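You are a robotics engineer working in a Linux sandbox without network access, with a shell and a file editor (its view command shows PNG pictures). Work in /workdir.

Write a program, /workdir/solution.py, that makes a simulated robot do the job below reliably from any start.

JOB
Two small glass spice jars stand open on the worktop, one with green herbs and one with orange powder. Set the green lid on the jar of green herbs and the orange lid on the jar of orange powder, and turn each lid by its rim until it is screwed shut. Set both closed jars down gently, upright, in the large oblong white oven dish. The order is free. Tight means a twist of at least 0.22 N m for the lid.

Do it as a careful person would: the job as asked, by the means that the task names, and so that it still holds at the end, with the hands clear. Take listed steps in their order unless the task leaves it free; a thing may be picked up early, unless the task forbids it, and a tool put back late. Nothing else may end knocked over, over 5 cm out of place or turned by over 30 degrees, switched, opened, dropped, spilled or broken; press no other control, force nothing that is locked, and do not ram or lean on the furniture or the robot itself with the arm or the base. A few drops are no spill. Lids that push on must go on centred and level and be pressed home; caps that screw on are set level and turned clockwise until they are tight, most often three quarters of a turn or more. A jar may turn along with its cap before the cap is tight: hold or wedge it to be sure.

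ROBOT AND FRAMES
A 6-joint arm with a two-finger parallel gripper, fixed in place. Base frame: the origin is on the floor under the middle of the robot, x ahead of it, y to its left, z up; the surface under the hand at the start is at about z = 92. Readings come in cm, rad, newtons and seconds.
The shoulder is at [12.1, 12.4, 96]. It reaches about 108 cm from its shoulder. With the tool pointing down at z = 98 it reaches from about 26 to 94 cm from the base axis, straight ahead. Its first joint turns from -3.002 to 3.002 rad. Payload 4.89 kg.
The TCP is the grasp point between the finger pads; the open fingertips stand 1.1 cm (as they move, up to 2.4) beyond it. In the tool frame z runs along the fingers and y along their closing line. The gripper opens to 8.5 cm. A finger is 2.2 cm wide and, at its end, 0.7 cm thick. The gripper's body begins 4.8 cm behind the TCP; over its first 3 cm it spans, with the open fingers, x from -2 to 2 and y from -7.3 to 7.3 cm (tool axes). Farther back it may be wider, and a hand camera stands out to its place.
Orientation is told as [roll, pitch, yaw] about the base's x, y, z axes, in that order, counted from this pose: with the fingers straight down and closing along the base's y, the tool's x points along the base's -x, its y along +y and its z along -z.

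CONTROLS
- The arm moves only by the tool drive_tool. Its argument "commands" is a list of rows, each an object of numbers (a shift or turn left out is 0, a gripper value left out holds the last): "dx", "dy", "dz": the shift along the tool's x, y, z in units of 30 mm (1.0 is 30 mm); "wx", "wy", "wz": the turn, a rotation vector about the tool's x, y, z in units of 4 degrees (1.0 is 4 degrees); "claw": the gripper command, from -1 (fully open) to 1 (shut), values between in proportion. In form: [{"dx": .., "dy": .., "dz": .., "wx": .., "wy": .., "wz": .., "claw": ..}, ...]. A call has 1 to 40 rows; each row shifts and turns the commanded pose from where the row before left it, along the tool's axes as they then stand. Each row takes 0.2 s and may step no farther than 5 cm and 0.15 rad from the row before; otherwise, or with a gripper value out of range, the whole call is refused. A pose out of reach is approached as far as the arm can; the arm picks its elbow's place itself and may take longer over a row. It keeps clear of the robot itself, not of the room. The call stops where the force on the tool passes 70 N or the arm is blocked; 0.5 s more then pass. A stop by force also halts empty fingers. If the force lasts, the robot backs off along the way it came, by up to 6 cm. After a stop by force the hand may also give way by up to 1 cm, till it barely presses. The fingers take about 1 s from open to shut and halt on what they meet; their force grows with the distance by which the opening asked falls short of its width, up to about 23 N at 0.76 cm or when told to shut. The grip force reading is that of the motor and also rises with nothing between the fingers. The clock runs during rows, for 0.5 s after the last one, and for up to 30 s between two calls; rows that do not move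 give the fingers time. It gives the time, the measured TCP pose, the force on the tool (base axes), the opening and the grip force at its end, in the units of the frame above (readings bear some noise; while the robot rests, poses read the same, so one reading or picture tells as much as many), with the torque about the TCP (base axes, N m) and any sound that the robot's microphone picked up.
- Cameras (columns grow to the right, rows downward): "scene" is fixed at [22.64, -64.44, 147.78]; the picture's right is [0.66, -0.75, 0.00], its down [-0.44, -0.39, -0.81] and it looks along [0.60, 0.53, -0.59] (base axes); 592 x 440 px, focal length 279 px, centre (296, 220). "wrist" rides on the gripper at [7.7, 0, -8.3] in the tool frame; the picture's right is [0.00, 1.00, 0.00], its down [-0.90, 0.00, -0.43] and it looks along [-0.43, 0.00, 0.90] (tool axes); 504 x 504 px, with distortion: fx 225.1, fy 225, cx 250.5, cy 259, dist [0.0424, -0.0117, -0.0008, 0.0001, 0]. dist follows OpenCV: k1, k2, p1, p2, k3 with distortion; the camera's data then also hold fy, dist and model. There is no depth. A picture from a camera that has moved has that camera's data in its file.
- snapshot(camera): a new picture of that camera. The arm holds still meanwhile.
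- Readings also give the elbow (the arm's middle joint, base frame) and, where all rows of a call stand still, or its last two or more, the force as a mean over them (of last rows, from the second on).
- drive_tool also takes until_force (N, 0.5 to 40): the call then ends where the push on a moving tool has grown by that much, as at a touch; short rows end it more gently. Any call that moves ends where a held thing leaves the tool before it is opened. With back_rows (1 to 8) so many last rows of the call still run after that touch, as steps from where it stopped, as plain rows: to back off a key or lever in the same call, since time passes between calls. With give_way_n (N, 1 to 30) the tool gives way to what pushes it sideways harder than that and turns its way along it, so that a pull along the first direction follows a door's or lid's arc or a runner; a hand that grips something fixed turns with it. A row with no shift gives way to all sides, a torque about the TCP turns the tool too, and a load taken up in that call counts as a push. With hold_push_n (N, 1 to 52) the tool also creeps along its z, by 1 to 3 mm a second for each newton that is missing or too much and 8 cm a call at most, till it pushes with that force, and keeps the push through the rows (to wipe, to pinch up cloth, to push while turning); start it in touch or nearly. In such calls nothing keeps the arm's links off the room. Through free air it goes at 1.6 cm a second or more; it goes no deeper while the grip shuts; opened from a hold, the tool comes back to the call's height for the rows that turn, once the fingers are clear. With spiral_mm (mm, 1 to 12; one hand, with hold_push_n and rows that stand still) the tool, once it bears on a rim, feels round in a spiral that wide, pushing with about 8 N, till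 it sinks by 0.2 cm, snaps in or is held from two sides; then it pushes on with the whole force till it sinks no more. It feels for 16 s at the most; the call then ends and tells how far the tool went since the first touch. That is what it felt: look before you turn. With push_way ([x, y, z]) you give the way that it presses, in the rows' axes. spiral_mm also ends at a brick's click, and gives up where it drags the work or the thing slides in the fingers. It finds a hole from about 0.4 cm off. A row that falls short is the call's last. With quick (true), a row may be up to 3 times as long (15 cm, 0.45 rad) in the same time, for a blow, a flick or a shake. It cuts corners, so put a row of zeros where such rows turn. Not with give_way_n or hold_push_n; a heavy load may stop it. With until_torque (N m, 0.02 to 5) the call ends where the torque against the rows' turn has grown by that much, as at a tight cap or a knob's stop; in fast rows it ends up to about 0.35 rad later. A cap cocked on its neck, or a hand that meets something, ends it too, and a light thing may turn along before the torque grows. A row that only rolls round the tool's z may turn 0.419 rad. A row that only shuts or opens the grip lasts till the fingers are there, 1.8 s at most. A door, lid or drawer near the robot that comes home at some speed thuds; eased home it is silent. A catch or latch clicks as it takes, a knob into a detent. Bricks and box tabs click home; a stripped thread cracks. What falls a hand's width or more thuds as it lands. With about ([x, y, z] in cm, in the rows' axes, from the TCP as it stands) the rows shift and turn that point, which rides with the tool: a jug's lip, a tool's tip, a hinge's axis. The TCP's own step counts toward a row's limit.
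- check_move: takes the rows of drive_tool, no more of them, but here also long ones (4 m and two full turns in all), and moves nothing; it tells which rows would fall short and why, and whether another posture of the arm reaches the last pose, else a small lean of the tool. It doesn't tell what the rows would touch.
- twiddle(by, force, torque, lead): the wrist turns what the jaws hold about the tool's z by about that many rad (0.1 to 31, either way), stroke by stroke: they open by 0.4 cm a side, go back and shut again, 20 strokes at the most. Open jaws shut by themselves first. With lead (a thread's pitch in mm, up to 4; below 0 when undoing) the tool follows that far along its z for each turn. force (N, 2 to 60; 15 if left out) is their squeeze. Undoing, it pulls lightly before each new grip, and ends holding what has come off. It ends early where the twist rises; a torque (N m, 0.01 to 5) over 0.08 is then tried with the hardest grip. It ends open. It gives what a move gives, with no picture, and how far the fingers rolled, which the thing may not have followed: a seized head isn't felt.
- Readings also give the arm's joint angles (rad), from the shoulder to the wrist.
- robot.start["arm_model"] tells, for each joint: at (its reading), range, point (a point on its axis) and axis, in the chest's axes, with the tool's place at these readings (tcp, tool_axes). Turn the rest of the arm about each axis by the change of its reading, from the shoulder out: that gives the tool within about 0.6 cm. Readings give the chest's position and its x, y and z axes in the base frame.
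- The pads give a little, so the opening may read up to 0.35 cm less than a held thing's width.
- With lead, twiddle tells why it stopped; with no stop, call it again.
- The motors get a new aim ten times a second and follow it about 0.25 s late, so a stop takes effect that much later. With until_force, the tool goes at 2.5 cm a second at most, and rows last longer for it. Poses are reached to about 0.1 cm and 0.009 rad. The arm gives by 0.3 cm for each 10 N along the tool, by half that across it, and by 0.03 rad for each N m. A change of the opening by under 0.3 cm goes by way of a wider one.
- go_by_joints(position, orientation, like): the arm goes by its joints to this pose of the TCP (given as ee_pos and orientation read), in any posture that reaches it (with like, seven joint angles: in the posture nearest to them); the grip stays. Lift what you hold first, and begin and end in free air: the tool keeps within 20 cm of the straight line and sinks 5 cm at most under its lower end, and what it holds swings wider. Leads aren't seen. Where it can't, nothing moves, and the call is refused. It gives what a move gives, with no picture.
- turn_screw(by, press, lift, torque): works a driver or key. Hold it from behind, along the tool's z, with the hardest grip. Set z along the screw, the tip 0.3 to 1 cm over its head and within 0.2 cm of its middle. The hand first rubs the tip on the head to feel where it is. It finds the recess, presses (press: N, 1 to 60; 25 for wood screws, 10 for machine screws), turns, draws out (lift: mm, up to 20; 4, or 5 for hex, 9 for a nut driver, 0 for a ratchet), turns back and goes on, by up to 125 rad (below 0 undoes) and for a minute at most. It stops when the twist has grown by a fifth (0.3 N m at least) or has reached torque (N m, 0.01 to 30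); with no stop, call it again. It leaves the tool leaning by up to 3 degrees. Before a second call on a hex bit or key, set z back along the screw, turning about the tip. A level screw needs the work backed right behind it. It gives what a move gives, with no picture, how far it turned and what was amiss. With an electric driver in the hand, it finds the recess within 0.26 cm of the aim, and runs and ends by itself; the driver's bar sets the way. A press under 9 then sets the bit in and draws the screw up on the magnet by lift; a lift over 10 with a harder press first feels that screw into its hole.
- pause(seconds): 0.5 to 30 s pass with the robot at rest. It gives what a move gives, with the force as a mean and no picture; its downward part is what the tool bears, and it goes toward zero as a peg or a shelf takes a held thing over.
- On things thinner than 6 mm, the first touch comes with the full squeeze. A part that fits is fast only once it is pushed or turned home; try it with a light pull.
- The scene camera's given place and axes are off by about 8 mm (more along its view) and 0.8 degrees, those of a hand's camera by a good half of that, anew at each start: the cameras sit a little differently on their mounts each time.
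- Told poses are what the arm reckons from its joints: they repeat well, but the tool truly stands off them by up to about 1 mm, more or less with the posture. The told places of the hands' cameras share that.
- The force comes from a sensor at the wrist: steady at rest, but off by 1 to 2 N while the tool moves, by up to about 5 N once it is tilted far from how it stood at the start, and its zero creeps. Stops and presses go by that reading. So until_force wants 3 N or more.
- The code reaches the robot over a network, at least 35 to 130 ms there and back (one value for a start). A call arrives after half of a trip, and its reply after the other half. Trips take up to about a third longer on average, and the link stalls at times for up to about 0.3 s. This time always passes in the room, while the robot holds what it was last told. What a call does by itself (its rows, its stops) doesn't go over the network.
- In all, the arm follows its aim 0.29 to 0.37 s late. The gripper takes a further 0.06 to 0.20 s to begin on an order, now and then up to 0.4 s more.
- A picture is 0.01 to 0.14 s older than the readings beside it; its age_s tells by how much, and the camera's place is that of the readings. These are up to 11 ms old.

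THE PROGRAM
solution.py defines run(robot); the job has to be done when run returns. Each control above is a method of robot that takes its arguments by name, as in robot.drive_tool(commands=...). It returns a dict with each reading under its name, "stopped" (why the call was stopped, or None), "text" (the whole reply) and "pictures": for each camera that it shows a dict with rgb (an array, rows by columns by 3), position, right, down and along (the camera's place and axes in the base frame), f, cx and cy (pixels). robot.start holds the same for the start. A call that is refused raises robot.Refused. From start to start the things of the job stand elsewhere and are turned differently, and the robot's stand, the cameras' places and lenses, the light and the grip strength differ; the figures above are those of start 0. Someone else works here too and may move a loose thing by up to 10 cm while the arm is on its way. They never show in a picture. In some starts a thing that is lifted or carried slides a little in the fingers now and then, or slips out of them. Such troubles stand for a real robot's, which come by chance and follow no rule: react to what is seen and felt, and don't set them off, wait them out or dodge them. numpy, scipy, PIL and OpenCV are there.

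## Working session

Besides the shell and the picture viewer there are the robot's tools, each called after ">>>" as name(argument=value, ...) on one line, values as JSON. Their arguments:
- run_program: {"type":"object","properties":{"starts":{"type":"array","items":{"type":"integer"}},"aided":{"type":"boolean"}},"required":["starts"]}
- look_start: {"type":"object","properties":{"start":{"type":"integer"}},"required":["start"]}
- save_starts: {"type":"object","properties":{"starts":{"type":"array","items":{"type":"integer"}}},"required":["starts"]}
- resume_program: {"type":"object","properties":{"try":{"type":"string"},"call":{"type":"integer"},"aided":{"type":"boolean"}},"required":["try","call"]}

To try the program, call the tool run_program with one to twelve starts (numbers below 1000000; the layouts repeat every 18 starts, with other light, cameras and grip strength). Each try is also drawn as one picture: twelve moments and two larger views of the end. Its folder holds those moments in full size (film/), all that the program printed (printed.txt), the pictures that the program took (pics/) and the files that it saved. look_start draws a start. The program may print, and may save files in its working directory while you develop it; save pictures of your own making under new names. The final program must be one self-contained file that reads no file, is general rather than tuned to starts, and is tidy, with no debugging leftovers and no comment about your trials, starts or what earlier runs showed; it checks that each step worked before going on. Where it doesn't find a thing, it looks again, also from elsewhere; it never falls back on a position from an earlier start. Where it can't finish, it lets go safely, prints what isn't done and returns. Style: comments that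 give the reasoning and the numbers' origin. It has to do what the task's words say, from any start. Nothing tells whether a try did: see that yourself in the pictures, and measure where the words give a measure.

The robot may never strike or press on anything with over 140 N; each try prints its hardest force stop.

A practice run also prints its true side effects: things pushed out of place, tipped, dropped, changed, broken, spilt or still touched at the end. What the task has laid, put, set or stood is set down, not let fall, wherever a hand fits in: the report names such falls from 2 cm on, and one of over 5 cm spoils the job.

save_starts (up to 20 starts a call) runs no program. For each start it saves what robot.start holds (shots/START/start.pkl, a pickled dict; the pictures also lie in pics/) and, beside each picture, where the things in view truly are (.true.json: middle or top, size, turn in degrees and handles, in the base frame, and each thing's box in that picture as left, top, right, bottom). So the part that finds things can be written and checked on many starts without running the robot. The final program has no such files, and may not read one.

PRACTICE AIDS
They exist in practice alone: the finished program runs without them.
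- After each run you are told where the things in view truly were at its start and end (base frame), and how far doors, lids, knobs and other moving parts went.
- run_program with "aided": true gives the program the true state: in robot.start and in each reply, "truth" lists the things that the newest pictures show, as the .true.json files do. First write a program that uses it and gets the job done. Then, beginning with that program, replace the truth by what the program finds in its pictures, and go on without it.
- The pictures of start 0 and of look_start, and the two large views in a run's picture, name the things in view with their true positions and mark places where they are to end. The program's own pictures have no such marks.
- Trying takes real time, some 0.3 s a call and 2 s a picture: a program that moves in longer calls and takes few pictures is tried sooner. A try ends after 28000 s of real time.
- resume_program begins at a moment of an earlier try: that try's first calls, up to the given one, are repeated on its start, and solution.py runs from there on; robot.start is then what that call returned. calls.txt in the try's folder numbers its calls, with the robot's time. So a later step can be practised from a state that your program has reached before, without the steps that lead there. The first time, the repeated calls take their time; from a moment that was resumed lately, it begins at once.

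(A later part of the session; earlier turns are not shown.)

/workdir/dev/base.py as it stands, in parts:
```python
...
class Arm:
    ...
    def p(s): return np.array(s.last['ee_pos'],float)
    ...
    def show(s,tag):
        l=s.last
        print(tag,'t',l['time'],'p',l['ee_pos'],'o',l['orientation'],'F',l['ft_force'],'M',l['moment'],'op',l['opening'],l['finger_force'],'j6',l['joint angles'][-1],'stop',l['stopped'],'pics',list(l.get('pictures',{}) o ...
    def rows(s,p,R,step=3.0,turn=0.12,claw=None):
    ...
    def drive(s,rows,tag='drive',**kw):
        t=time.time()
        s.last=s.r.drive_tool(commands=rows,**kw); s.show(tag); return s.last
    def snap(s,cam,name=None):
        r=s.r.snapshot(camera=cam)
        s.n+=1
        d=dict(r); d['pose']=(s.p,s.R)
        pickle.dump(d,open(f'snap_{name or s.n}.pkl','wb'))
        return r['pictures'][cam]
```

>>> run_program(starts=[1], aided=true)

```text
start 1: the program ran to its end; ended at 32 s after 29 calls; force stops 0; side effects: spice jar/cap is still touched; picture: runs/002_start1/film.png
truly, at the start (base frame, cm): spice jar middle [88.3, -22.8, 97.0], turned 125.0 degrees; spice jar middle [61.7, -10.9, 97.0], turned 20.0 degrees; oven dish middle [49.2, -27.5, 95.0], turned 156.0 degrees; lid middle [72.1, 2.9, 92.9], turned -45.0 degrees; lid middle [88.4, -13.4, 92.9], turned -45.0 degrees
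truly, at the end (base frame, cm): spice jar middle [88.3, -22.8, 97.0], turned 125.0 degrees; spice jar middle [61.6, -10.9, 97.0], turned 20.0 degrees; oven dish middle [49.2, -27.5, 95.0], turned 156.0 degrees; lid middle [61.6, -10.9, 101.8], turned -49.0 degrees; lid middle [88.4, -13.4, 92.9], turned -45.0 degrees
.007] F [0.0, 0.2, -0.2] M [-0.01, -0.01, 0.01] op 4.33 0.1 j6 -0.154 stop None pics []
go t 21.5 p [72.13, 2.88, 94.26] o [-0.002, 0.002, -0.007] F [-0.3, 0.5, 1.3] M [-0.07, -0.09, 0.01] op 4.33 0.0 j6 -0.154 stop stopped in row 5: the force on the tool changed by as much as was asked; the commanded pose now lies on the row's line, as far along as the tool got pics []
time: 21.5
ee_pos: [72.13, 2.88, 94.26]
orientation: [-0.002, 0.002, -0.007]
ft_force: [-0.3, 0.5, 1.3]
moment: [-0.07, -0.09, 0.01]
opening: 4.33
finger_force: 0.0
joint angles: [-0.159, 0.461, 0.0, 1.518, 1.979, 1.573, -0.154]
elbow: [24.8, -2.29, 134.1]
joints allow a turn about the tool's z of: [3.142, -2.793]
chest position: [-0.01, -0.01, 96.01]
chest axes: [[1.0, 0.0, 0.0], [0.0, 1.0, 0.0], [0.0, 0.0, 1.0]]
stopped in row 5: the force on the tool changed by as much as was asked; the commanded pose now lies on the row's line, as far along as the tool got
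go t 22.5 p [72.15, 2.88, 94.57] o [0.005, -0.003, 0.002] F [0.4, 0.8, 0.2] M [-0.13, 0.06, -0.01] op 4.33 0.1 j6 -0.166 stop None pics []
drive t 24.6 p [72.15, 2.89, 94.58] o [0.005, -0.004, 0.007] F [0.5, 0.7, 0.5] M [-0.1, 0.07, -0.01] op 3.88 35.9 j6 -0.169 stop None pics []
go t 26.5 p [72.07, 2.93, 107.91] o [-0.002, -0.004, -0.002] F [0.1, 0.2, -0.2] M [-0.04, 0.02, 0.0] op 3.88 35.6 j6 -0.157 stop None pics []
go t 28.6 p [61.75, -10.91, 108.07] o [-0.002, 0.005, -0.002] F [0.7, 0.8, 0.0] M [-0.09, 0.1, 0.02] op 3.88 35.7 j6 -0.429 stop None pics []
go t 29.9 p [61.66, -10.95, 104.48] o [0.0, -0.002, 0.005] F [-0.1, -0.1, 0.3] M [0.04, -0.03, 0.02] op 3.88 35.3 j6 -0.438 stop None pics []
go t 31.4 p [61.65, -10.88, 104.31] o [0.0, -0.002, 0.005] F [-0.2, 0.3, 1.3] M [-0.04, -0.03, 0.0] op 3.88 35.0 j6 -0.436 stop stopped in row 3: the force on the tool changed by as much as was asked; the commanded pose now lies on the row's line, as far along as the tool got pics []
time: 31.4
ee_pos: [61.65, -10.88, 104.31]
orientation: [0.0, -0.002, 0.005]
ft_force: [-0.2, 0.3, 1.3]
moment: [-0.04, -0.03, 0.0]
opening: 3.88
finger_force: 35.0
joint angles: [-0.431, 0.166, 0.0, 1.648, 1.817, 1.571, -0.436]
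elbow: [12.59, -2.3, 137.89]
joints allow a turn about the tool's z of: [3.491, -2.618]
chest position: [-0.01, -0.01, 96.01]
chest axes: [[1.0, 0.0, 0.0], [0.0, 1.0, 0.0], [0.0, 0.0, 1.0]]
stopped in row 3: the force on the tool changed by as much as was asked; the commanded pose now lies on the row's line, as far along as the tool got
```

```bash
cd /workdir; ls runs/002_start1 runs/002_start1/*/ | head -70; head -c 4500 runs/002_start1/printed.txt; head -20 runs/002_start1/calls.txt | cut -c1-200
cat > dev/mont.py <<'EOF'
import sys, cv2, numpy as np
def mont(files,out,cols=4,scale=1.0,crop=None):
    ims=[]
    for f in files:
        im=cv2.imread(f) if isinstance(f,str) else f
        if crop: im=im[crop[1]:crop[3],crop[0]:crop[2]]
        im=cv2.resize(im,None,fx=scale,fy=scale,interpolation=cv2.INTER_CUBIC if scale>1 else cv2.INTER_AREA)
        if isinstance(f,str): cv2.putText(im,f.split('/')[-1][:-4],(3,14),0,0.45,(0,255,255),1)
        ims.append(im)
    h=max(i.shape[0] for i in ims); w=max(i.shape[1] for i in ims)
    rows=(len(ims)+cols-1)//cols
    M=np.zeros((rows*h,cols*w,3),np.uint8)
    for k,i in enumerate(ims):
        M[k//cols*h:k//cols*h+i.shape[0],k%cols*w:k%cols*w+i.shape[1]]=i
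    cv2.imwrite(out,M)
if __name__=='__main__':
    mont(sys.argv[4:],sys.argv[1],int(sys.argv[2]),float(sys.argv[3]))
EOF
python3 dev/mont.py dev/o.png 4 0.9 $(ls runs/002_start1/pics/*wrist.png | tail -12)
```

```text
runs/002_start1:
calls.txt
film
film.png
pics
printed.txt
snap_1.pkl
snap_10.pkl
snap_11.pkl
snap_12.pkl
snap_13.pkl
snap_2.pkl
snap_3.pkl
snap_4.pkl
snap_5.pkl
snap_6.pkl
snap_7.pkl
snap_8.pkl
snap_9.pkl
solution.py

runs/002_start1/film/:
00_0s.png
01_7s.png
02_7s.png
03_13s.png
04_19s.png
05_19s.png
06_25s.png
07_25s.png
08_30s.png
09_30s.png
10_30s.png
11_32s.png

runs/002_start1/pics/:
000_scene.json
000_scene.png
000_wrist.json
000_wrist.png
002_wrist.json
002_wrist.png
004_wrist.json
004_wrist.png
007_wrist.json
007_wrist.png
011_wrist.json
011_wrist.png
013_wrist.json
013_wrist.png
015_wrist.json
015_wrist.png
018_wrist.json
018_wrist.png
024_wrist.json
024_wrist.png
026_wrist.json
026_wrist.png
028_wrist.json
028_wrist.png
031_wrist.json
031_wrist.png
032_scene.json
032_scene.png
034_wrist.json
034_wrist.png
[{'name': 'spice jar', 'centre': [88.3, -22.8, 97.0], 'size': [4.3, 4.3, 10.0], 'yaw': 125.0, 'tilt': 0, 'foot_top_z': [92.0, 102.0]}, {'name': 'spice jar', 'centre': [61.7, -10.9, 97.0], 'size': [4.3, 4.3, 10.0], 'yaw': 20.0, 'tilt': 0, 'foot_top_z': [92.0, 102.0]}, {'name': 'oven dish', 'centre': [49.2, -27.5, 95.0], 'size': [35.0, 22.0, 6.0], 'yaw': 156.0, 'tilt': 0, 'foot_top_z': [92.0, 98.0], 'handles': [[64.4, -34.4, 97.6], [34.0, -20.6, 97.6]]}, {'name': 'lid', 'centre': [72.1, 2.9, 92.9], 'size': [3.9, 3.9, 1.8], 'yaw': -45.0, 'tilt': 0, 'foot_top_z': [92.0, 93.8]}, {'name': 'lid', 'centre': [88.4, -13.4, 92.9], 'size': [3.9, 3.9, 1.8], 'yaw': -45.0, 'tilt': 0, 'foot_top_z': [92.0, 93.8]}]
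go t 1.8 p [61.72, -10.88, 112.05] o [0.0, -0.002, 0.0] F [-0.3, 0.1, -0.1] M [-0.03, -0.04, 0.01] op 8.53 0.1 j6 -0.431 stop None pics []
time: 1.8
ee_pos: [61.72, -10.88, 112.05]
orientation: [0.0, -0.002, 0.0]
ft_force: [-0.3, 0.1, -0.1]
moment: [-0.03, -0.04, 0.01]
opening: 8.53
finger_force: 0.1
joint angles: [-0.431, 0.141, 0.0, 1.477, 1.62, 1.571, -0.431]
elbow: [11.71, -1.91, 138.11]
joints allow a turn about the tool's z of: [3.491, -2.618]
chest position: [-0.01, -0.01, 96.01]
chest axes: [[1.0, 0.0, 0.0], [0.0, 1.0, 0.0], [0.0, 0.0, 1.0]]
dict_keys(['stopped', 'text', 'time', 'ee_pos', 'orientation', 'ft_force', 'moment', 'opening', 'finger_force', 'joint angles', 'elbow', "joints allow a turn about the tool's z of", 'chest position', 'chest axes', 'truth', 'pictures'])
go t 3.3 p [61.69, -10.89, 105.0] o [0.0, 0.002, 0.0] F [-0.3, 0.5, -0.1] M [-0.05, -0.04, 0.02] op 8.53 0.0 j6 -0.433 stop None pics []
go t 7.0 p [61.69, -10.89, 104.95] o [-0.003, -0.005, 1.571] F [-0.2, 0.5, 0.7] M [-0.06, -0.03, 0.0] op 8.53 0.2 j6 -2.004 stop None pics []
go t 10.8 p [61.63, -10.84, 111.98] o [-0.002, -0.001, 0.0] F [0.5, -0.6, 0.1] M [0.07, 0.07, -0.03] op 8.53 0.1 j6 -0.431 stop None pics []
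go t 12.7 p [72.12, 2.87, 111.92] o [-0.005, 0.004, 0.002] F [0.3, -0.4, 1.0] M [0.04, 0.05, 0.0] op 8.53 0.0 j6 -0.159 stop None pics []
go t 14.6 p [72.1, 2.9, 99.96] o [0.002, 0.0, 0.002] F [0.1, -0.2, 1.1] M [0.0, 0.01, 0.01] op 8.53 0.1 j6 -0.162 stop None pics []
go t 16.0 p [72.17, 2.88, 95.1] o [0.003, -0.002, 0.002] F [0.5, 0.5, 1.0] M [-0.08, 0.06, 0.02] op 8.53 0.0 j6 -0.162 stop None pics []
drive t 18.6 p [72.16, 2.9, 95.06] o [-0.002, 0.002, -0.007] F [0.2, 0.2, -0.2] M [0.0, 0.01, 0.01] op 3.88 21.1 j6 -0.154 stop None pics []
drive t 19.9 p [72.16, 2.9, 95.06] o [-0.002, 0.002, -0.007] F [0.0, 0.2, -0.2] M [-0.01, -0.01, 0.01] op 4.33 0.1 j6 -0.154 stop None pics []
go t 21.5 p [72.13, 2.88, 94.26] o [-0.002, 0.002, -0.007] F [-0.3, 0.5, 1.3] M [-0.07, -0.09, 0.01] op 4.33 0.0 j6 -0.154 stop stopped in row 5: the force on the tool changed by as much as was asked; the commanded pose now lies on the row's line, as far along as the tool got pics []
time: 21.5
ee_pos: [72.13, 2.88, 94.26]
orientation: [-0.002, 0.002, -0.007]
ft_force: [-0.3, 0.5, 1.3]
moment: [-0.07, -0.09, 0.01]
opening: 4.33
finger_force: 0.0
joint angles: [-0.159, 0.461, 0.0, 1.518, 1.979, 1.573, -0.154]
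elbow: [24.8, -2.29, 134.1]
joints allow a turn about the tool's z of: [3.142, -2.793]
chest position: [-0.01, -0.01, 96.01]
chest axes: [[1.0, 0.0, 0.0], [0.0, 1.0, 0.0], [0.0, 0.0, 1.0]]
stopped in row 5: the force on the tool changed by as much as was asked; the commanded pose now lies on the row's line, as far along as the tool got
go t 22.5 p [72.15, 2.88, 94.57] o [0.005, -0.003, 0.002] F [0.4, 0.8, 0.2] M [-0.13, 0.06, -0.01] op 4.33 0.1 j6 -0.166 stop None pics []
drive t 24.6 p [72.15, 2.89, 94.58] o [0.005, -0.004, 0.007] F [0.5, 0.7, 0.5] M [-0.1, 0.07, -0.01] op 3.88 35.9 j6 -0.169 stop None pics []
go t 26.5 p [72.07, 2.93, 107.91] o [-0.002, -0.004, -0.002] F [0.1, 0.2, -0.2] M [-0.04, 0.02, 0.0] op 3.88 35.6 j6 -0.157 stop None pics []
go t 28.6 p [61.75, -10.91, 108.07] o [-0.002, 0.005, -0.002] F [0.7, 0.8, 0.0] M [-0.09, 0.1, 0.02] op 3.88 35.7 j6 -0.429 stop None pics []
go t 29.9 p [61.66, -10.95, 104.48] o [0.0, -0.002, 0.005] F [-0.1, -0.1, 0.3] M [0.04, -0.03, 0.02] op 3.88 35.3 j6 -0.438 stop None pics []
go t 31.4 p [61.65, -10.88, 104.31] o [0.0, -0.002, 0.005] F [-0.2, 0.3, 1.3] M [-0.04, -0.03, 0.0] op 3.88 35.0 j6 -0.436 stop stopped in row 3: the force on the tool changed by as much as was asked; the commanded pose now lies on the row's line, as far along as the tool got pics []
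time: 31.4
ee_pos: [61.65, -10.88, 104.31]
ori1 1.8 s drive_tool
2 1.9 s snapshot
3 3.3 s drive_tool
4 3.4 s snapshot
5 7.0 s drive_tool
6 7.1 s snapshot
7 10.8 s drive_tool
8 12.7 s drive_tool
9 12.8 s snapshot
10 14.6 s drive_tool
11 14.8 s snapshot
12 16.0 s drive_tool
13 16.1 s snapshot
14 18.6 s drive_tool
15 18.7 s snapshot
16 19.9 s drive_tool
17 21.5 s drive_tool
18 22.5 s drive_tool
19 24.6 s drive_tool
20 24.6 s snapshot
```

View /workdir/dev/o.png

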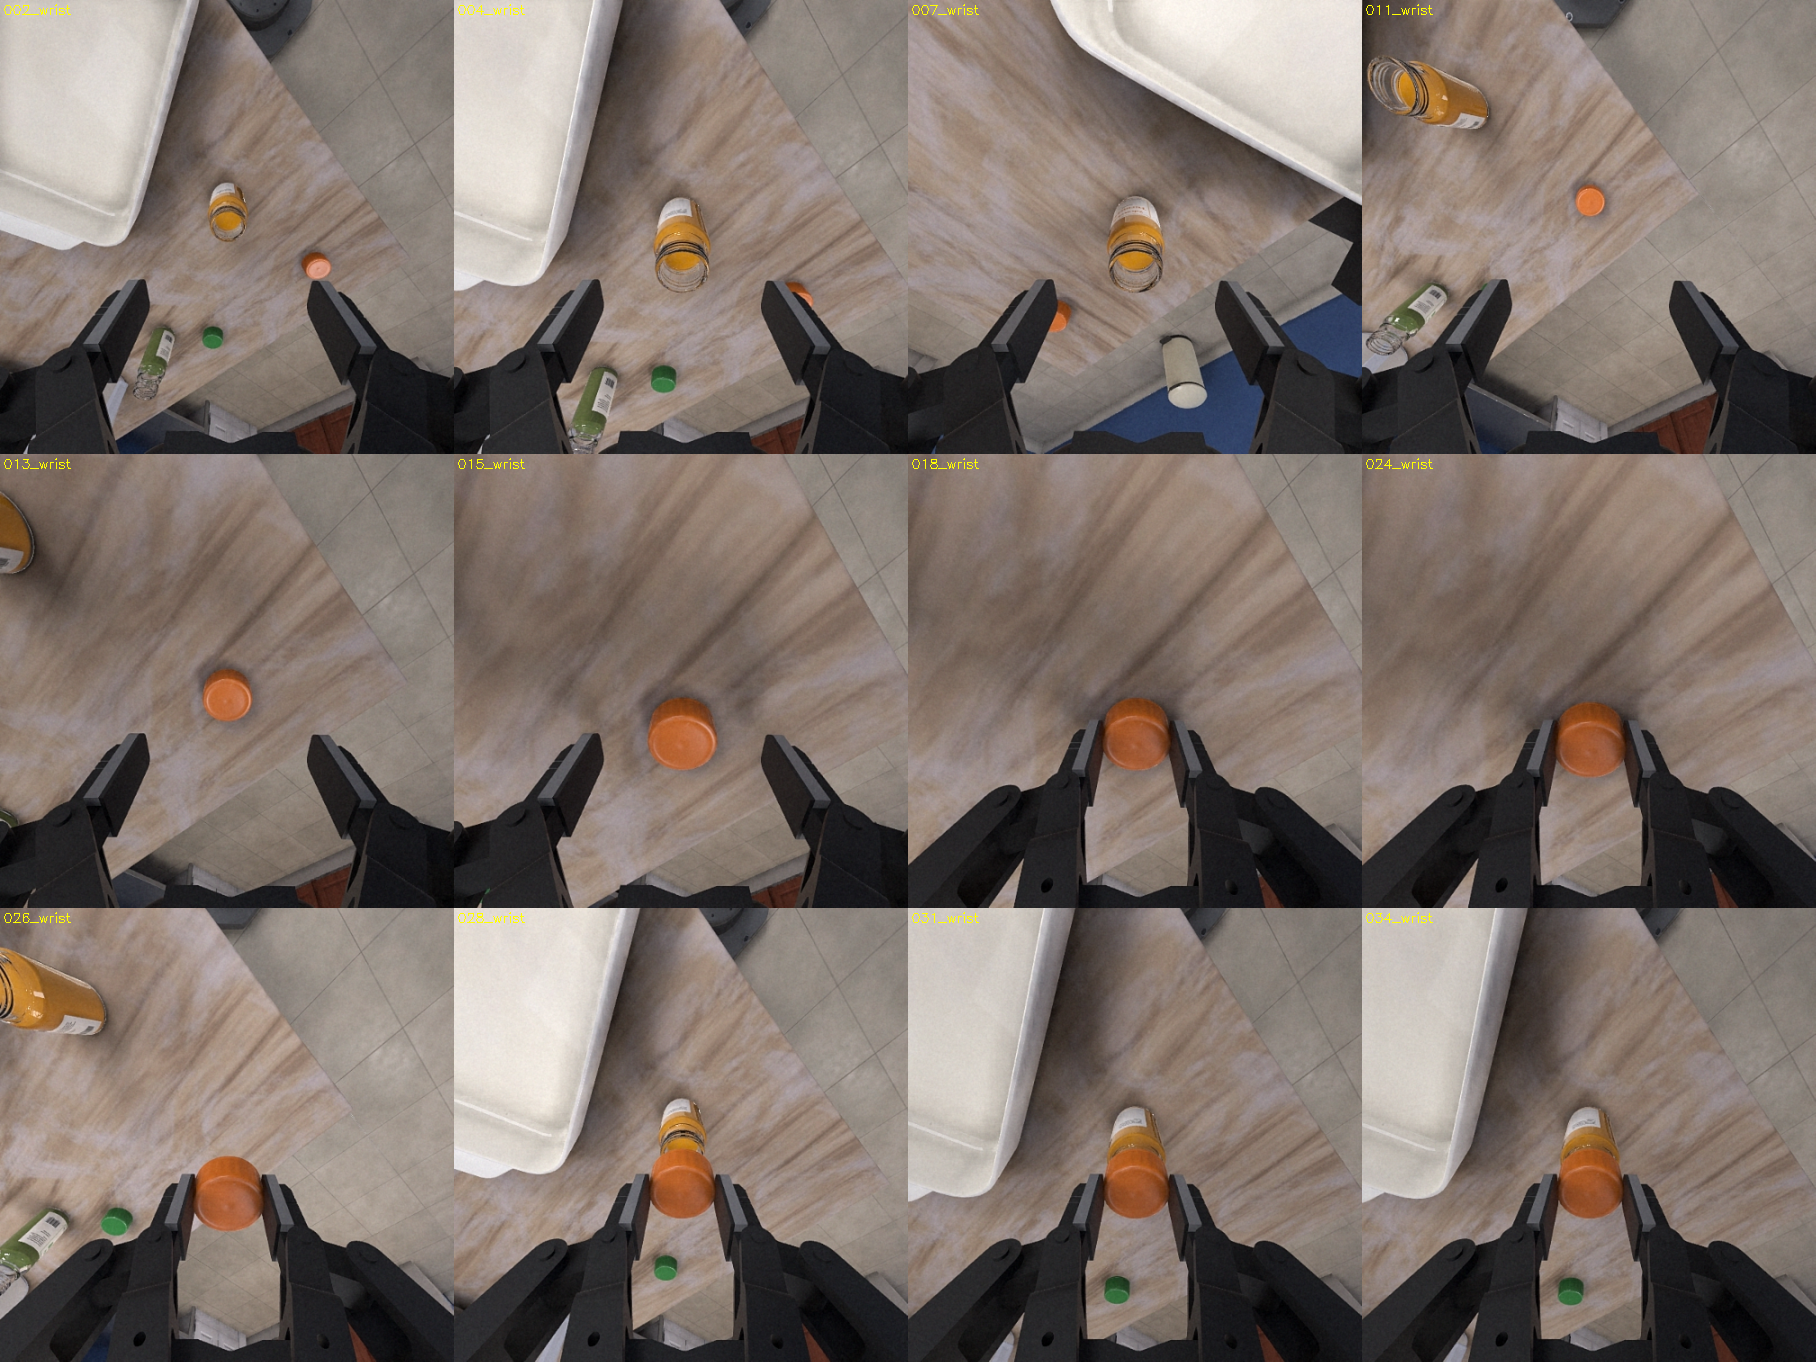

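```bash
cd /workdir; cat >> dev/base.py <<'EOF'
def tr(a,near=None):
    out=[]
    for t in a.last.get('truth',[]):
        if np.hypot(*(np.array(t['centre'][:2])-a.p[:2]))<6:
            out.append({k:v for k,v in t.items() if k not in('size','box','foot_top_z','handles')})
    print('     ',out)
def extra(a):
    ls=a.last['text'].split('\n')
    k=[i for i,l in enumerate(ls) if l.startswith('chest axes')][0]
    print('      >>',ls[k+1:], [l for l in ls[:k] if l.split(':')[0] not in ('time','ee_pos','orientation','ft_force','moment','opening','finger_force','joint angles','elbow','chest position',"joints allow a turn about the tool's z of")])
EOF
sed -i "s/,'pics',list(l.get('pictures',{}) or {}))/)/; s/'stop',l\['stopped'\]/'stop',(l['stopped'] or '')[:70]/" dev/base.py
cat dev/base.py > solution.py; cat >> solution.py <<'EOF'
def run(robot):
    a=Arm(robot); a.show('start'); tr(a)
    a.drive([{}]*3,hold_push_n=5); tr(a); extra(a)
    a.drive([{'wz':-5}]*7,hold_push_n=5); tr(a); extra(a)
    for i in range(8):
        a.drive([{'wz':5}]*2,hold_push_n=10); tr(a)
    for i in range(8):
        a.drive([{'wz':5}]*1,hold_push_n=20); tr(a)
    a.snap('wrist')
EOF
```

```text
(no output)
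```

>>> resume_program(try="runs/002_start1", call=29, aided=true)

```text
start 1: the program ran to its end; ended at 53 s after 19 calls; force stops 0; side effects: spice jar/cap is still touched; picture: runs/003_start1/film.png
truly, at the start (base frame, cm): spice jar middle [88.3, -22.8, 97.0], turned 125.0 degrees; spice jar middle [61.7, -10.9, 97.0], turned 20.0 degrees; oven dish middle [49.2, -27.5, 95.0], turned 156.0 degrees; lid middle [72.1, 2.9, 92.9], turned -45.0 degrees; lid middle [88.4, -13.4, 92.9], turned -45.0 degrees
truly, at the end (base frame, cm): spice jar middle [88.3, -22.8, 97.0], turned 125.0 degrees; spice jar middle [61.6, -11.0, 97.0], turned 70.0 degrees; oven dish middle [49.2, -27.5, 95.0], turned 156.0 degrees; lid middle [61.6, -11.0, 101.5], turned 110.0 degrees; lid middle [88.4, -13.4, 92.9], turned -45.0 degrees
 2.7 stop 
      [{'name': 'spice jar', 'centre': [61.5, -10.9, 97.0], 'yaw': 90.0, 'tilt': 0}, {'name': 'lid', 'centre': [61.6, -10.9, 101.5], 'yaw': 131.0, 'tilt': 0}]
drive t 46.1 p [61.68, -10.93, 104.04] o [0.0, 0.002, 2.805] F [-1.4, -0.4, 17.8] M [-0.06, 0.12, 0.16] op 3.88 35.1 j6 3.046 stop 
      [{'name': 'spice jar', 'centre': [61.6, -10.9, 97.0], 'yaw': 71.0, 'tilt': 0}, {'name': 'lid', 'centre': [61.6, -10.9, 101.5], 'yaw': 111.0, 'tilt': 0}]
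drive t 47.1 p [61.64, -11.0, 104.05] o [-0.007, 0.005, 2.786] F [0.2, 0.9, 18.3] M [-0.02, 0.19, 0.04] op 3.88 35.3 j6 3.061 stop 
      [{'name': 'spice jar', 'centre': [61.6, -11.0, 97.0], 'yaw': 70.0, 'tilt': 0}, {'name': 'lid', 'centre': [61.6, -11.0, 101.5], 'yaw': 110.0, 'tilt': 0}]
drive t 48.1 p [61.64, -11.01, 104.05] o [-0.007, 0.005, 2.784] F [0.3, 1.2, 18.1] M [-0.06, 0.18, 0.02] op 3.88 35.4 j6 3.061 stop 
      [{'name': 'spice jar', 'centre': [61.6, -11.0, 97.0], 'yaw': 70.0, 'tilt': 0}, {'name': 'lid', 'centre': [61.6, -11.0, 101.5], 'yaw': 110.0, 'tilt': 0}]
drive t 49.1 p [61.64, -11.01, 104.05] o [-0.007, 0.005, 2.784] F [0.2, 1.1, 18.2] M [-0.06, 0.15, 0.01] op 3.88 35.3 j6 3.061 stop 
      [{'name': 'spice jar', 'centre': [61.6, -11.0, 97.0], 'yaw': 70.0, 'tilt': 0}, {'name': 'lid', 'centre': [61.6, -11.0, 101.5], 'yaw': 110.0, 'tilt': 0}]
drive t 50.1 p [61.64, -11.01, 104.05] o [-0.007, 0.007, 2.784] F [0.2, 1.1, 18.5] M [-0.06, 0.12, 0.0] op 3.88 35.3 j6 3.061 stop 
      [{'name': 'spice jar', 'centre': [61.6, -11.0, 97.0], 'yaw': 70.0, 'tilt': 0}, {'name': 'lid', 'centre': [61.6, -11.0, 101.5], 'yaw': 110.0, 'tilt': 0}]
drive t 51.1 p [61.64, -11.01, 104.05] o [-0.007, 0.007, 2.784] F [0.2, 0.6, 18.4] M [-0.01, 0.16, 0.01] op 3.88 35.7 j6 3.061 stop 
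      [{'name': 'spice jar', 'centre': [61.6, -11.0, 97.0], 'yaw': 70.0, 'tilt': 0}, {'name': 'lid', 'centre': [61.6, -11.0, 101.5], 'yaw': 110.0, 'tilt': 0}]
drive t 52.1 p [61.64, -11.01, 104.05] o [-0.007, 0.007, 2.784] F [0.6, 0.4, 18.4] M [0.01, 0.2, 0.01] op 3.88 35.5 j6 3.061 stop 
      [{'name': 'spice jar', 'centre': [61.6, -11.0, 97.0], 'yaw': 70.0, 'tilt': 0}, {'name': 'lid', 'centre': [61.6, -11.0, 101.5], 'yaw': 110.0, 'tilt': 0}]
drive t 53.1 p [61.64, -11.02, 104.05] o [-0.007, 0.007, 2.784] F [0.4, 0.6, 18.2] M [-0.02, 0.16, 0.0] op 3.88 35.2 j6 3.061 stop 
      [{'name': 'spice jar', 'centre': [61.6, -11.0, 97.0], 'yaw': 70.0, 'tilt': 0}, {'name': 'lid', 'centre': [61.6, -11.0, 101.5], 'yaw': 110.0, 'tilt': 0}]
```

```bash
cd /workdir; head -32 runs/003_start1/printed.txt | sed "s/'name': //g; s/'centre': //g"
```

```text
start t 31.5 p [61.66, -10.87, 104.33] o [0.0, -0.002, 0.005] F [-0.1, 0.3, 1.3] M [-0.03, -0.01, 0.01] op 3.88 34.8 j6 -0.436 stop 
      [{'spice jar', [61.6, -10.9, 97.0], 'yaw': 20.0, 'tilt': 0}, {'lid', [61.6, -10.9, 101.8], 'yaw': -49.0, 'tilt': 0}]
drive t 32.9 p [61.65, -10.86, 104.32] o [-0.002, -0.003, 0.005] F [-1.0, 0.5, 5.2] M [-0.02, -0.05, 0.01] op 3.88 35.0 j6 -0.436 stop 
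      [{'spice jar', [61.6, -10.9, 97.0], 'yaw': 20.0, 'tilt': 0}, {'lid', [61.6, -10.9, 101.7], 'yaw': -49.0, 'tilt': 0}]
      >> [] ['mean force: [-0.77, 0.5, 4.31]']
drive t 35.1 p [61.66, -10.9, 104.33] o [-0.002, 0.0, 2.447] F [0.3, 0.6, 4.4] M [-0.05, 0.02, -0.05] op 3.88 35.6 j6 -2.88 stop 
      [{'spice jar', [61.6, -10.9, 97.0], 'yaw': 157.0, 'tilt': 0}, {'lid', [61.6, -10.9, 101.8], 'yaw': 91.0, 'tilt': 0}]
      >> [] []
drive t 36.3 p [61.64, -10.9, 104.28] o [-0.006, 0.0, 1.763] F [-0.7, -0.2, 8.7] M [0.04, -0.03, 0.02] op 3.88 35.5 j6 -2.196 stop 
      [{'spice jar', [61.6, -10.9, 97.0], 'yaw': 157.0, 'tilt': 0}, {'lid', [61.6, -10.9, 101.7], 'yaw': 51.0, 'tilt': 0}]
drive t 37.6 p [61.64, -10.92, 104.23] o [-0.002, -0.004, 1.063] F [-0.3, -0.1, 9.1] M [0.02, 0.01, 0.05] op 3.88 35.0 j6 -1.496 stop 
      [{'spice jar', [61.6, -10.9, 97.0], 'yaw': 157.0, 'tilt': 0}, {'lid', [61.6, -10.9, 101.7], 'yaw': 11.0, 'tilt': 0}]
drive t 38.9 p [61.62, -10.9, 104.18] o [-0.002, -0.003, 0.361] F [0.1, 1.2, 8.6] M [-0.17, 0.0, 0.05] op 3.88 35.6 j6 -0.794 stop 
      [{'spice jar', [61.6, -10.9, 97.0], 'yaw': 156.0, 'tilt': 0}, {'lid', [61.6, -10.9, 101.6], 'yaw': -29.0, 'tilt': 0}]
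drive t 40.1 p [61.67, -10.9, 104.16] o [0.002, -0.002, -0.334] F [0.7, 1.0, 8.6] M [-0.06, 0.05, 0.05] op 3.88 35.1 j6 -0.099 stop 
      [{'spice jar', [61.7, -10.9, 97.0], 'yaw': 154.0, 'tilt': 0}, {'lid', [61.7, -10.9, 101.6], 'yaw': -69.0, 'tilt': 0}]
drive t 41.4 p [61.68, -10.86, 104.11] o [0.002, -0.002, -1.033] F [0.2, 0.3, 8.3] M [-0.04, -0.02, 0.04] op 3.88 35.2 j6 0.602 stop 
      [{'spice jar', [61.7, -10.9, 97.0], 'yaw': 153.0, 'tilt': 0}, {'lid', [61.7, -10.9, 101.5], 'yaw': -109.0, 'tilt': 0}]
drive t 42.7 p [61.66, -10.87, 104.04] o [0.005, 0.0, -1.732] F [1.4, 1.1, 9.4] M [0.06, 0.02, 0.04] op 3.88 35.2 j6 1.299 stop 
      [{'spice jar', [61.6, -10.9, 97.0], 'yaw': 153.0, 'tilt': 0}, {'lid', [61.6, -10.9, 101.5], 'yaw': -149.0, 'tilt': 0}]
drive t 43.9 p [61.62, -10.92, 104.02] o [0.002, 0.0, -2.429] F [-0.8, -0.5, 8.7] M [0.01, 0.08, 0.06] op 3.88 35.4 j6 1.998 stop 
      [{'spice jar', [61.5, -11.0, 97.0], 'yaw': 128.0, 'tilt': 0}, {'lid', [61.5, -11.0, 101.5], 'yaw': 171.0, 'tilt': 0}]
drive t 45.1 p [61.65, -10.94, 104.04] o [-0.002, 0.0, -3.135] F [-0.6, 1.0, 9.4] M [0.01, 0.12, 0.05] op 3.88 35.0 j6 2.7 stop 
      [{'spice jar', [61.5, -10.9, 97.0], 'yaw': 90.0, 'tilt': 0}, {'lid', [61.6, -10.9, 101.5], 'yaw': 131.0, 'tilt': 0}]
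drive t 46.1 p [61.68, -10.93, 104.04] o [0.0, 0.002, 2.805] F [-1.4, -0.4, 17.8] M [-0.06, 0.12, 0.16] op 3.88 35.1 j6 3.046 stop 
      [{'spice jar', [61.6, -10.9, 97.0], 'yaw': 71.0, 'tilt': 0}, {'lid', [61.6, -10.9, 101.5], 'yaw': 111.0, 'tilt': 0}]
drive t 47.1 p [61.64, -11.0, 104.05] o [-0.007, 0.005, 2.786] F [0.2, 0.9, 18.3] M [-0.02, 0.19, 0.04] op 3.88 35.3 j6 3.061 stop 
      [{'spice jar', [61.6, -11.0, 97.0], 'yaw': 70.0, 'tilt': 0}, {'lid', [61.6, -11.0, 101.5], 'yaw': 110.0, 'tilt': 0}]
drive t 48.1 p [61.64, -11.01, 104.05] o [-0.007, 0.005, 2.784] F [0.3, 1.2, 18.1] M [-0.06, 0.18, 0.02] op 3.88 35.4 j6 3.061 stop 
      [{'spice jar', [61.6, -11.0, 97.0], 'yaw': 70.0, 'tilt': 0}, {'lid', [61.6, -11.0, 101.5], 'yaw': 110.0, 'tilt': 0}]
drive t 49.1 p [61.64, -11.01, 104.05] o [-0.007, 0.005, 2.784] F [0.2, 1.1, 18.2] M [-0.06, 0.15, 0.01] op 3.88 35.3 j6 3.061 stop 
      [{'spice jar', [61.6, -11.0, 97.0], 'yaw': 70.0, 'tilt': 0}, {'lid', [61.6, -11.0, 101.5], 'yaw': 110.0, 'tilt': 0}]
```

```bash
cd /workdir; cat runs/003_start1/calls.txt | sed -n 28,42p
python3 - <<'EOF'
s=open('dev/base.py').read()
s=s.replace("""            out.append({k:v for k,v in t.items() if k not in('size','box','foot_top_z','handles')})
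    print('     ',out)""","""            out.append((t['name'][:3],t['centre'],t['yaw'],t['tilt']))
    print('     ',out,'rel',(out[1][2]-out[0][2])%360 if len(out)>1 else '')""")
open('dev/base.py','w').write(s)
EOF
cat dev/base.py > solution.py; cat >> solution.py <<'EOF'
def run(robot):
    a=Arm(robot); a.show('start'); tr(a)
    for F in (20,30,40,50):
        a.drive([{}]*2,hold_push_n=F); tr(a)
        for i in range(2):
            a.drive([{'wz':1.5}]*3,hold_push_n=F); tr(a); extra(a)
    a.snap('wrist')
EOF
```

```text
28 31.4 s drive_tool
29 31.5 s snapshot
30 32.9 s drive_tool
31 35.1 s drive_tool
32 36.3 s drive_tool
33 37.6 s drive_tool
34 38.9 s drive_tool
35 40.1 s drive_tool
36 41.4 s drive_tool
37 42.7 s drive_tool
38 43.9 s drive_tool
39 45.1 s drive_tool
40 46.1 s drive_tool
41 47.1 s drive_tool
42 48.1 s drive_tool
```

>>> resume_program(try="runs/003_start1", call=36, aided=true)

```text
start 1: the program ran to its end; ended at 58 s after 13 calls; force stops 0; side effects: spice jar/cap is still touched; picture: runs/004_start1/film.png
truly, at the start (base frame, cm): spice jar middle [88.3, -22.8, 97.0], turned 125.0 degrees; spice jar middle [61.7, -10.9, 97.0], turned 20.0 degrees; oven dish middle [49.2, -27.5, 95.0], turned 156.0 degrees; lid middle [72.1, 2.9, 92.9], turned -45.0 degrees; lid middle [88.4, -13.4, 92.9], turned -45.0 degrees
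truly, at the end (base frame, cm): spice jar middle [88.3, -22.8, 97.0], turned 125.0 degrees; spice jar middle [61.8, -11.0, 97.0], turned 85.0 degrees; oven dish middle [49.2, -27.5, 95.0], turned 156.0 degrees; lid middle [61.8, -11.0, 101.4], turned 111.0 degrees; lid middle [88.4, -13.4, 92.9], turned -45.0 degrees
04] o [0.004, 0.0, -1.667] F [-0.7, 1.3, 19.1] M [0.0, 0.15, 0.05] op 3.88 35.6 j6 1.236 stop 
      [('spi', [61.7, -10.9, 97.0], 153.0, 0), ('lid', [61.7, -10.9, 101.5], -145.0, 0)] rel 62.0
      >> [] []
drive t 46.6 p [61.71, -10.88, 104.04] o [0.004, 0.0, -1.668] F [-1.7, 1.2, 29.7] M [0.09, 0.24, 0.01] op 3.88 35.7 j6 1.237 stop 
      [('spi', [61.7, -10.9, 97.0], 153.0, 0), ('lid', [61.7, -10.9, 101.5], -145.0, 0)] rel 62.0
drive t 48.0 p [61.72, -10.9, 104.02] o [0.003, 0.002, -1.979] F [-1.5, 1.3, 29.7] M [0.13, 0.31, 0.12] op 3.88 35.7 j6 1.546 stop 
      [('spi', [61.7, -10.9, 97.0], 152.0, 0), ('lid', [61.7, -10.9, 101.5], -163.0, 0)] rel 45.0
      >> [] []
drive t 49.4 p [61.73, -10.96, 104.03] o [0.005, 0.002, -2.287] F [0.3, -0.9, 29.9] M [0.01, 0.09, 0.18] op 3.88 35.2 j6 1.854 stop 
      [('spi', [61.7, -11.0, 97.0], 143.0, 0), ('lid', [61.7, -11.0, 101.5], 180.0, 0)] rel 37.0
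      >> [] []
drive t 50.6 p [61.73, -10.97, 104.03] o [0.005, 0.001, -2.292] F [-0.5, -0.2, 39.1] M [0.1, 0.17, 0.02] op 3.88 35.4 j6 1.861 stop 
      [('spi', [61.7, -11.0, 97.0], 142.0, 0), ('lid', [61.7, -11.0, 101.5], 179.0, 0)] rel 37.0
drive t 52.0 p [61.73, -11.0, 104.01] o [0.005, 0.005, -2.597] F [-0.9, -0.3, 40.9] M [0.09, 0.22, 0.28] op 3.88 36.3 j6 2.164 stop 
      [('spi', [61.7, -11.0, 97.0], 130.0, 0), ('lid', [61.7, -11.0, 101.4], 162.0, 0)] rel 32.0
      >> [] []
drive t 53.4 p [61.73, -11.01, 104.01] o [0.003, 0.014, -2.913] F [-0.9, 0.8, 38.6] M [-0.02, 0.19, 0.27] op 3.88 35.2 j6 2.478 stop 
      [('spi', [61.7, -11.0, 97.0], 113.0, 0), ('lid', [61.7, -11.0, 101.4], 144.0, 0)] rel 31.0
      >> [] []
drive t 54.6 p [61.77, -11.03, 103.99] o [0.005, 0.02, -2.922] F [-2.4, 1.2, 49.3] M [0.04, 0.09, 0.05] op 3.88 35.4 j6 2.487 stop 
      [('spi', [61.7, -11.0, 97.0], 112.0, 0), ('lid', [61.7, -11.0, 101.4], 143.0, 0)] rel 31.0
drive t 56.0 p [61.83, -10.98, 103.95] o [0.003, 0.021, 3.061] F [-1.5, 1.6, 50.3] M [0.0, -0.01, 0.28] op 3.88 36.1 j6 2.789 stop 
      [('spi', [61.8, -11.0, 97.0], 99.0, 0), ('lid', [61.8, -11.0, 101.4], 126.0, 0)] rel 27.0
      >> [] []
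drive t 57.4 p [61.8, -11.06, 103.91] o [-0.005, 0.023, 2.801] F [2.2, 2.4, 48.6] M [-0.01, 0.05, 0.19] op 3.88 35.2 j6 3.047 stop 
      [('spi', [61.8, -11.0, 97.0], 85.0, 0), ('lid', [61.8, -11.0, 101.4], 112.0, 0)] rel 27.0
      >> [] ['out of reach, approached as far as the arm can: row 3 (row 3: joint 6 at its end (1 is at the shoulder); short by 0.0 cm and 0.052 rad)']
```

```bash
cd /workdir; python3 - <<'EOF'
import cv2,sys
sys.path.insert(0,'dev')
from mont import mont
a=cv2.imread('runs/002_start1/pics/032_scene.png')[130:250,260:380]
b=cv2.imread('runs/002_start1/pics/000_scene.png')[130:250,260:380]
c=cv2.imread('runs/002_start1/pics/004_wrist.png')[205:335,190:320]
d=cv2.imread('runs/002_start1/pics/011_wrist.png')[40:170,0:150]
e=cv2.imread('runs/002_start1/pics/034_wrist.png')[205:355,180:330]
f=cv2.imread('runs/002_start1/pics/002_wrist.png')[330:460,130:260]
mont([cv2.resize(x,(480,480*x.shape[0]//x.shape[1]),interpolation=cv2.INTER_CUBIC) for x in (a,b,c,d,e,f)],'dev/o.png',3,1)
print(cv2.imread('runs/004_start1/film.png').shape)
EOF
```

```text
(1000, 1280, 3)
```

View /workdir/dev/o.png

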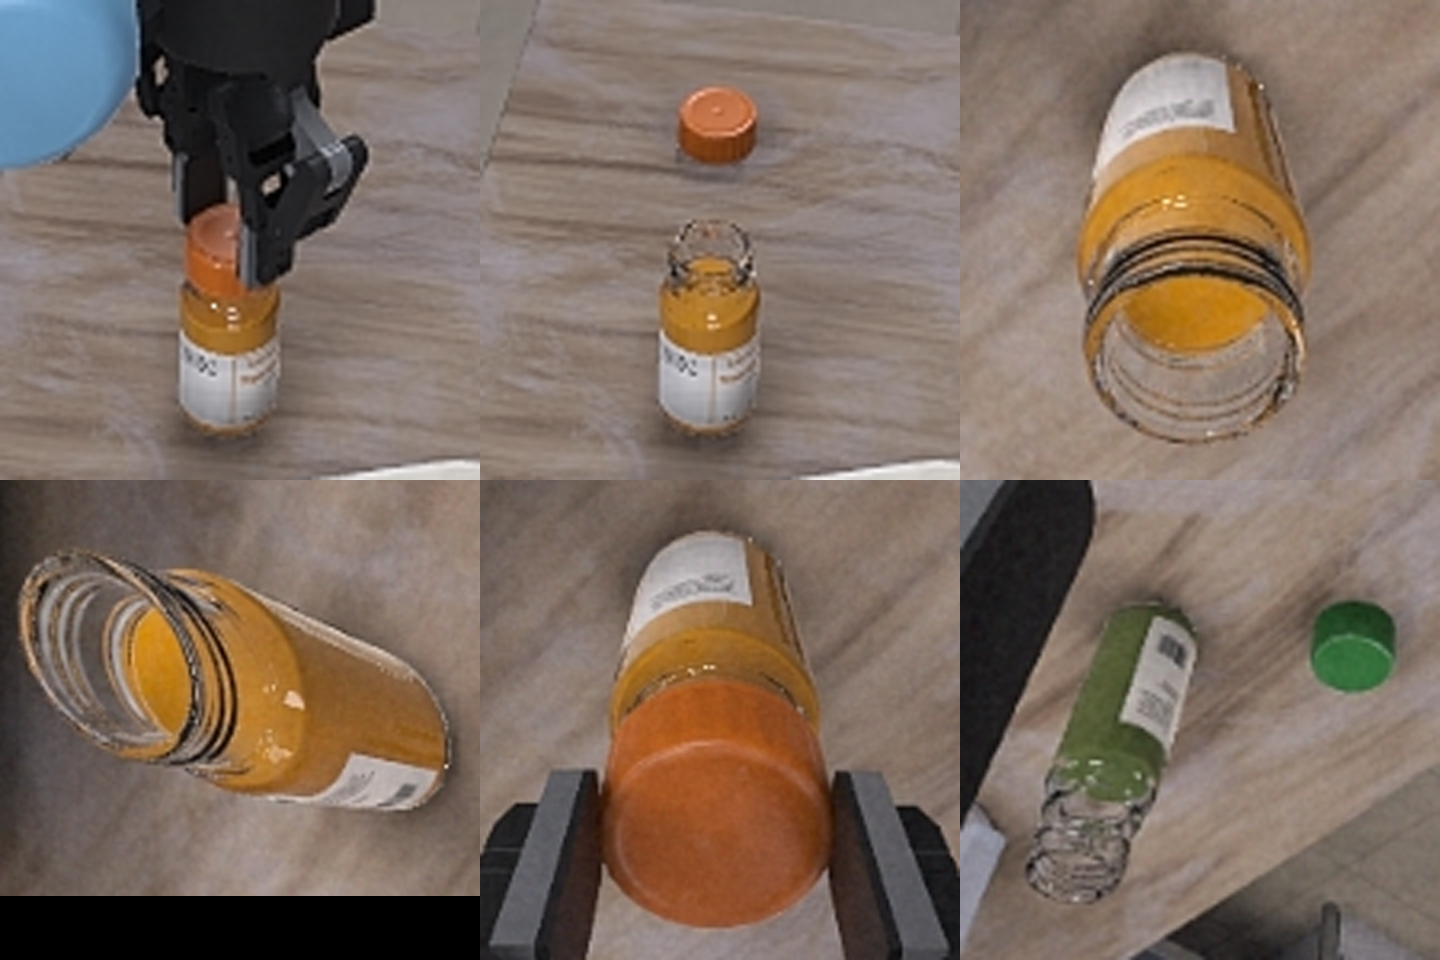

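View /workdir/runs/004_start1/film.png

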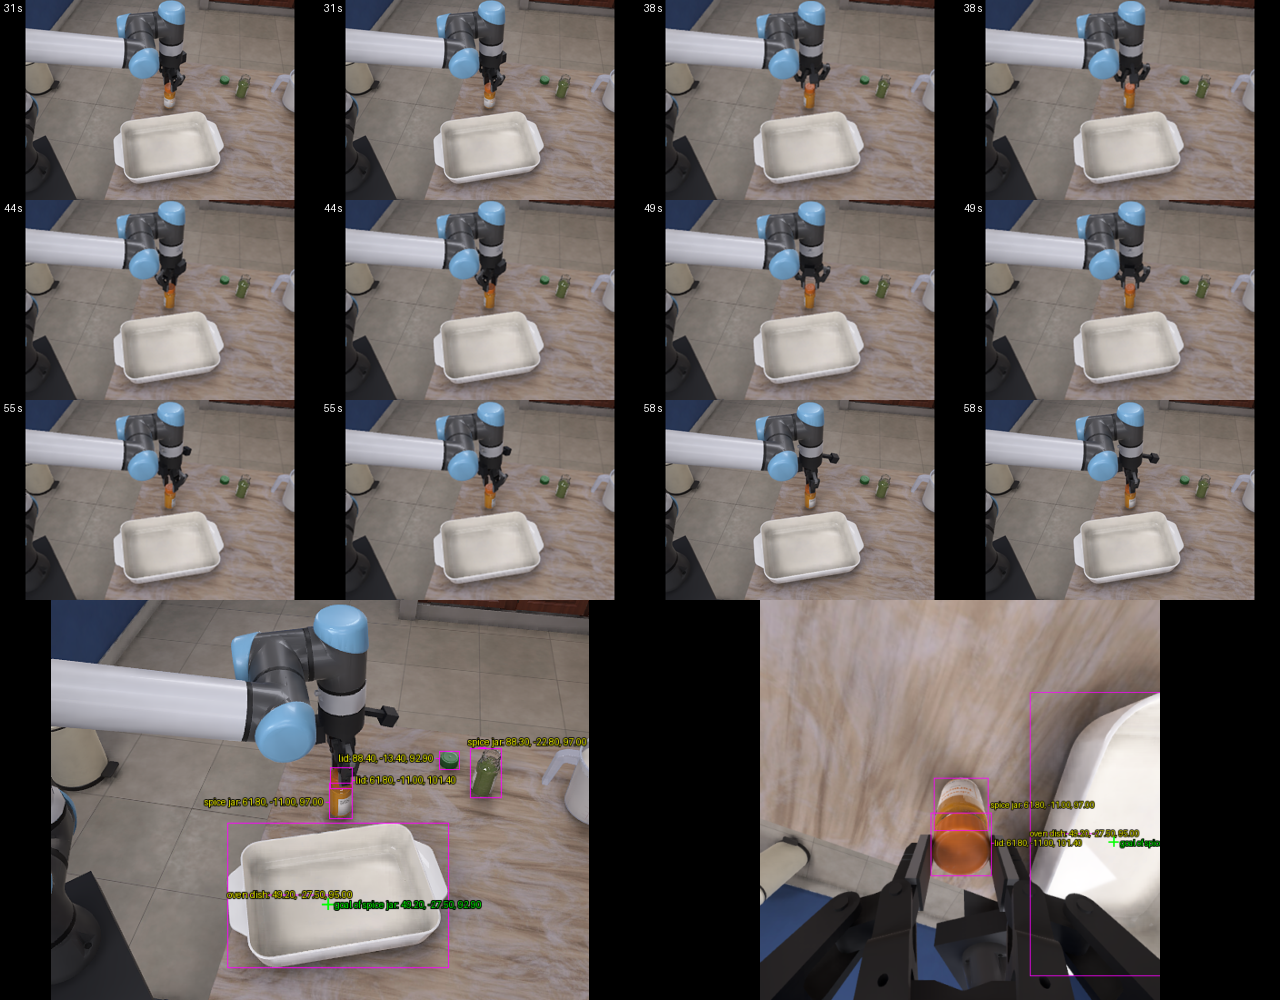

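```bash
cd /workdir; cat > dev/t1.py <<'EOF'
import cv2,sys,pickle,numpy as np
sys.path.insert(0,'dev')
from mont import mont
def proj(p,X):
    d=X-np.array(p['position']); x=d@p['right']/(d@p['along']); y=d@p['down']/(d@p['along'])
    k=p.get('dist',np.zeros(5)); r2=x*x+y*y; s=1+k[0]*r2+k[1]*r2*r2
    xd=x*s+2*k[2]*x*y+k[3]*(r2+2*x*x); yd=y*s+k[2]*(r2+2*y*y)+2*k[3]*x*y
    return np.stack([xd*p['f']+p['cx'],yd*p.get('fy',p['f'])+p['cy']],-1)
def circ(c,r): 
    t=np.linspace(0,2*np.pi,60); return np.stack([c[0]+r*np.cos(t),c[1]+r*np.sin(t),c[2]+0*t],-1)
out=[]
for n,cs in ((2,[([61.7,-10.9,102],1.75),([61.7,-10.9,92],2.15)]),(3,[([61.7,-10.9,102],1.75),([61.7,-10.9,92],2.15)]),(6,[([72.1,2.9,93.8],1.95),([72.1,2.9,92],1.95)]),(8,[([72.1,2.9,93.8],1.95),([72.1,2.9,92],1.95)]),(9,[([72.07,2.93,107.91-.78],1.95),([72.07,2.93,107.91-2.58],1.95)]),(13,[([61.65,-10.9,102.7],1.95),([61.65,-10.9,100.9],1.95)])):
    d=pickle.load(open(f'runs/002_start1/snap_{n}.pkl','rb')); p=d['pictures']['wrist']; print(d['ee_pos'],[ (t['name'],t['centre']) for t in d['truth'] if t['name']=='lid'])
    im=cv2.resize(p['rgb'][205:365,170:330,::-1],None,fx=3,fy=3,interpolation=cv2.INTER_CUBIC)
    for c,r in cs:
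        uv=(proj(p,circ(c,r))-[170,205]+.5)*3-.5
        cv2.polylines(im,[np.round(uv*16).astype(np.int32)],True,(255,0,0),1,cv2.LINE_AA,4)
    out.append(im)
mont(out,'dev/o.png',3,1)
EOF
python3 dev/t1.py
```

```text
Traceback (most recent call last):
  File "/workdir/dev/t1.py", line 13, in <module>
    d=pickle.load(open(f'runs/002_start1/snap_{n}.pkl','rb')); p=d['pictures']['wrist']; print(d['ee_pos'],[ (t['name'],t['centre']) for t in d['truth'] if t['name']=='lid'])
                                                                                               ~^^^^^^^^^^
KeyError: 'ee_pos'
```

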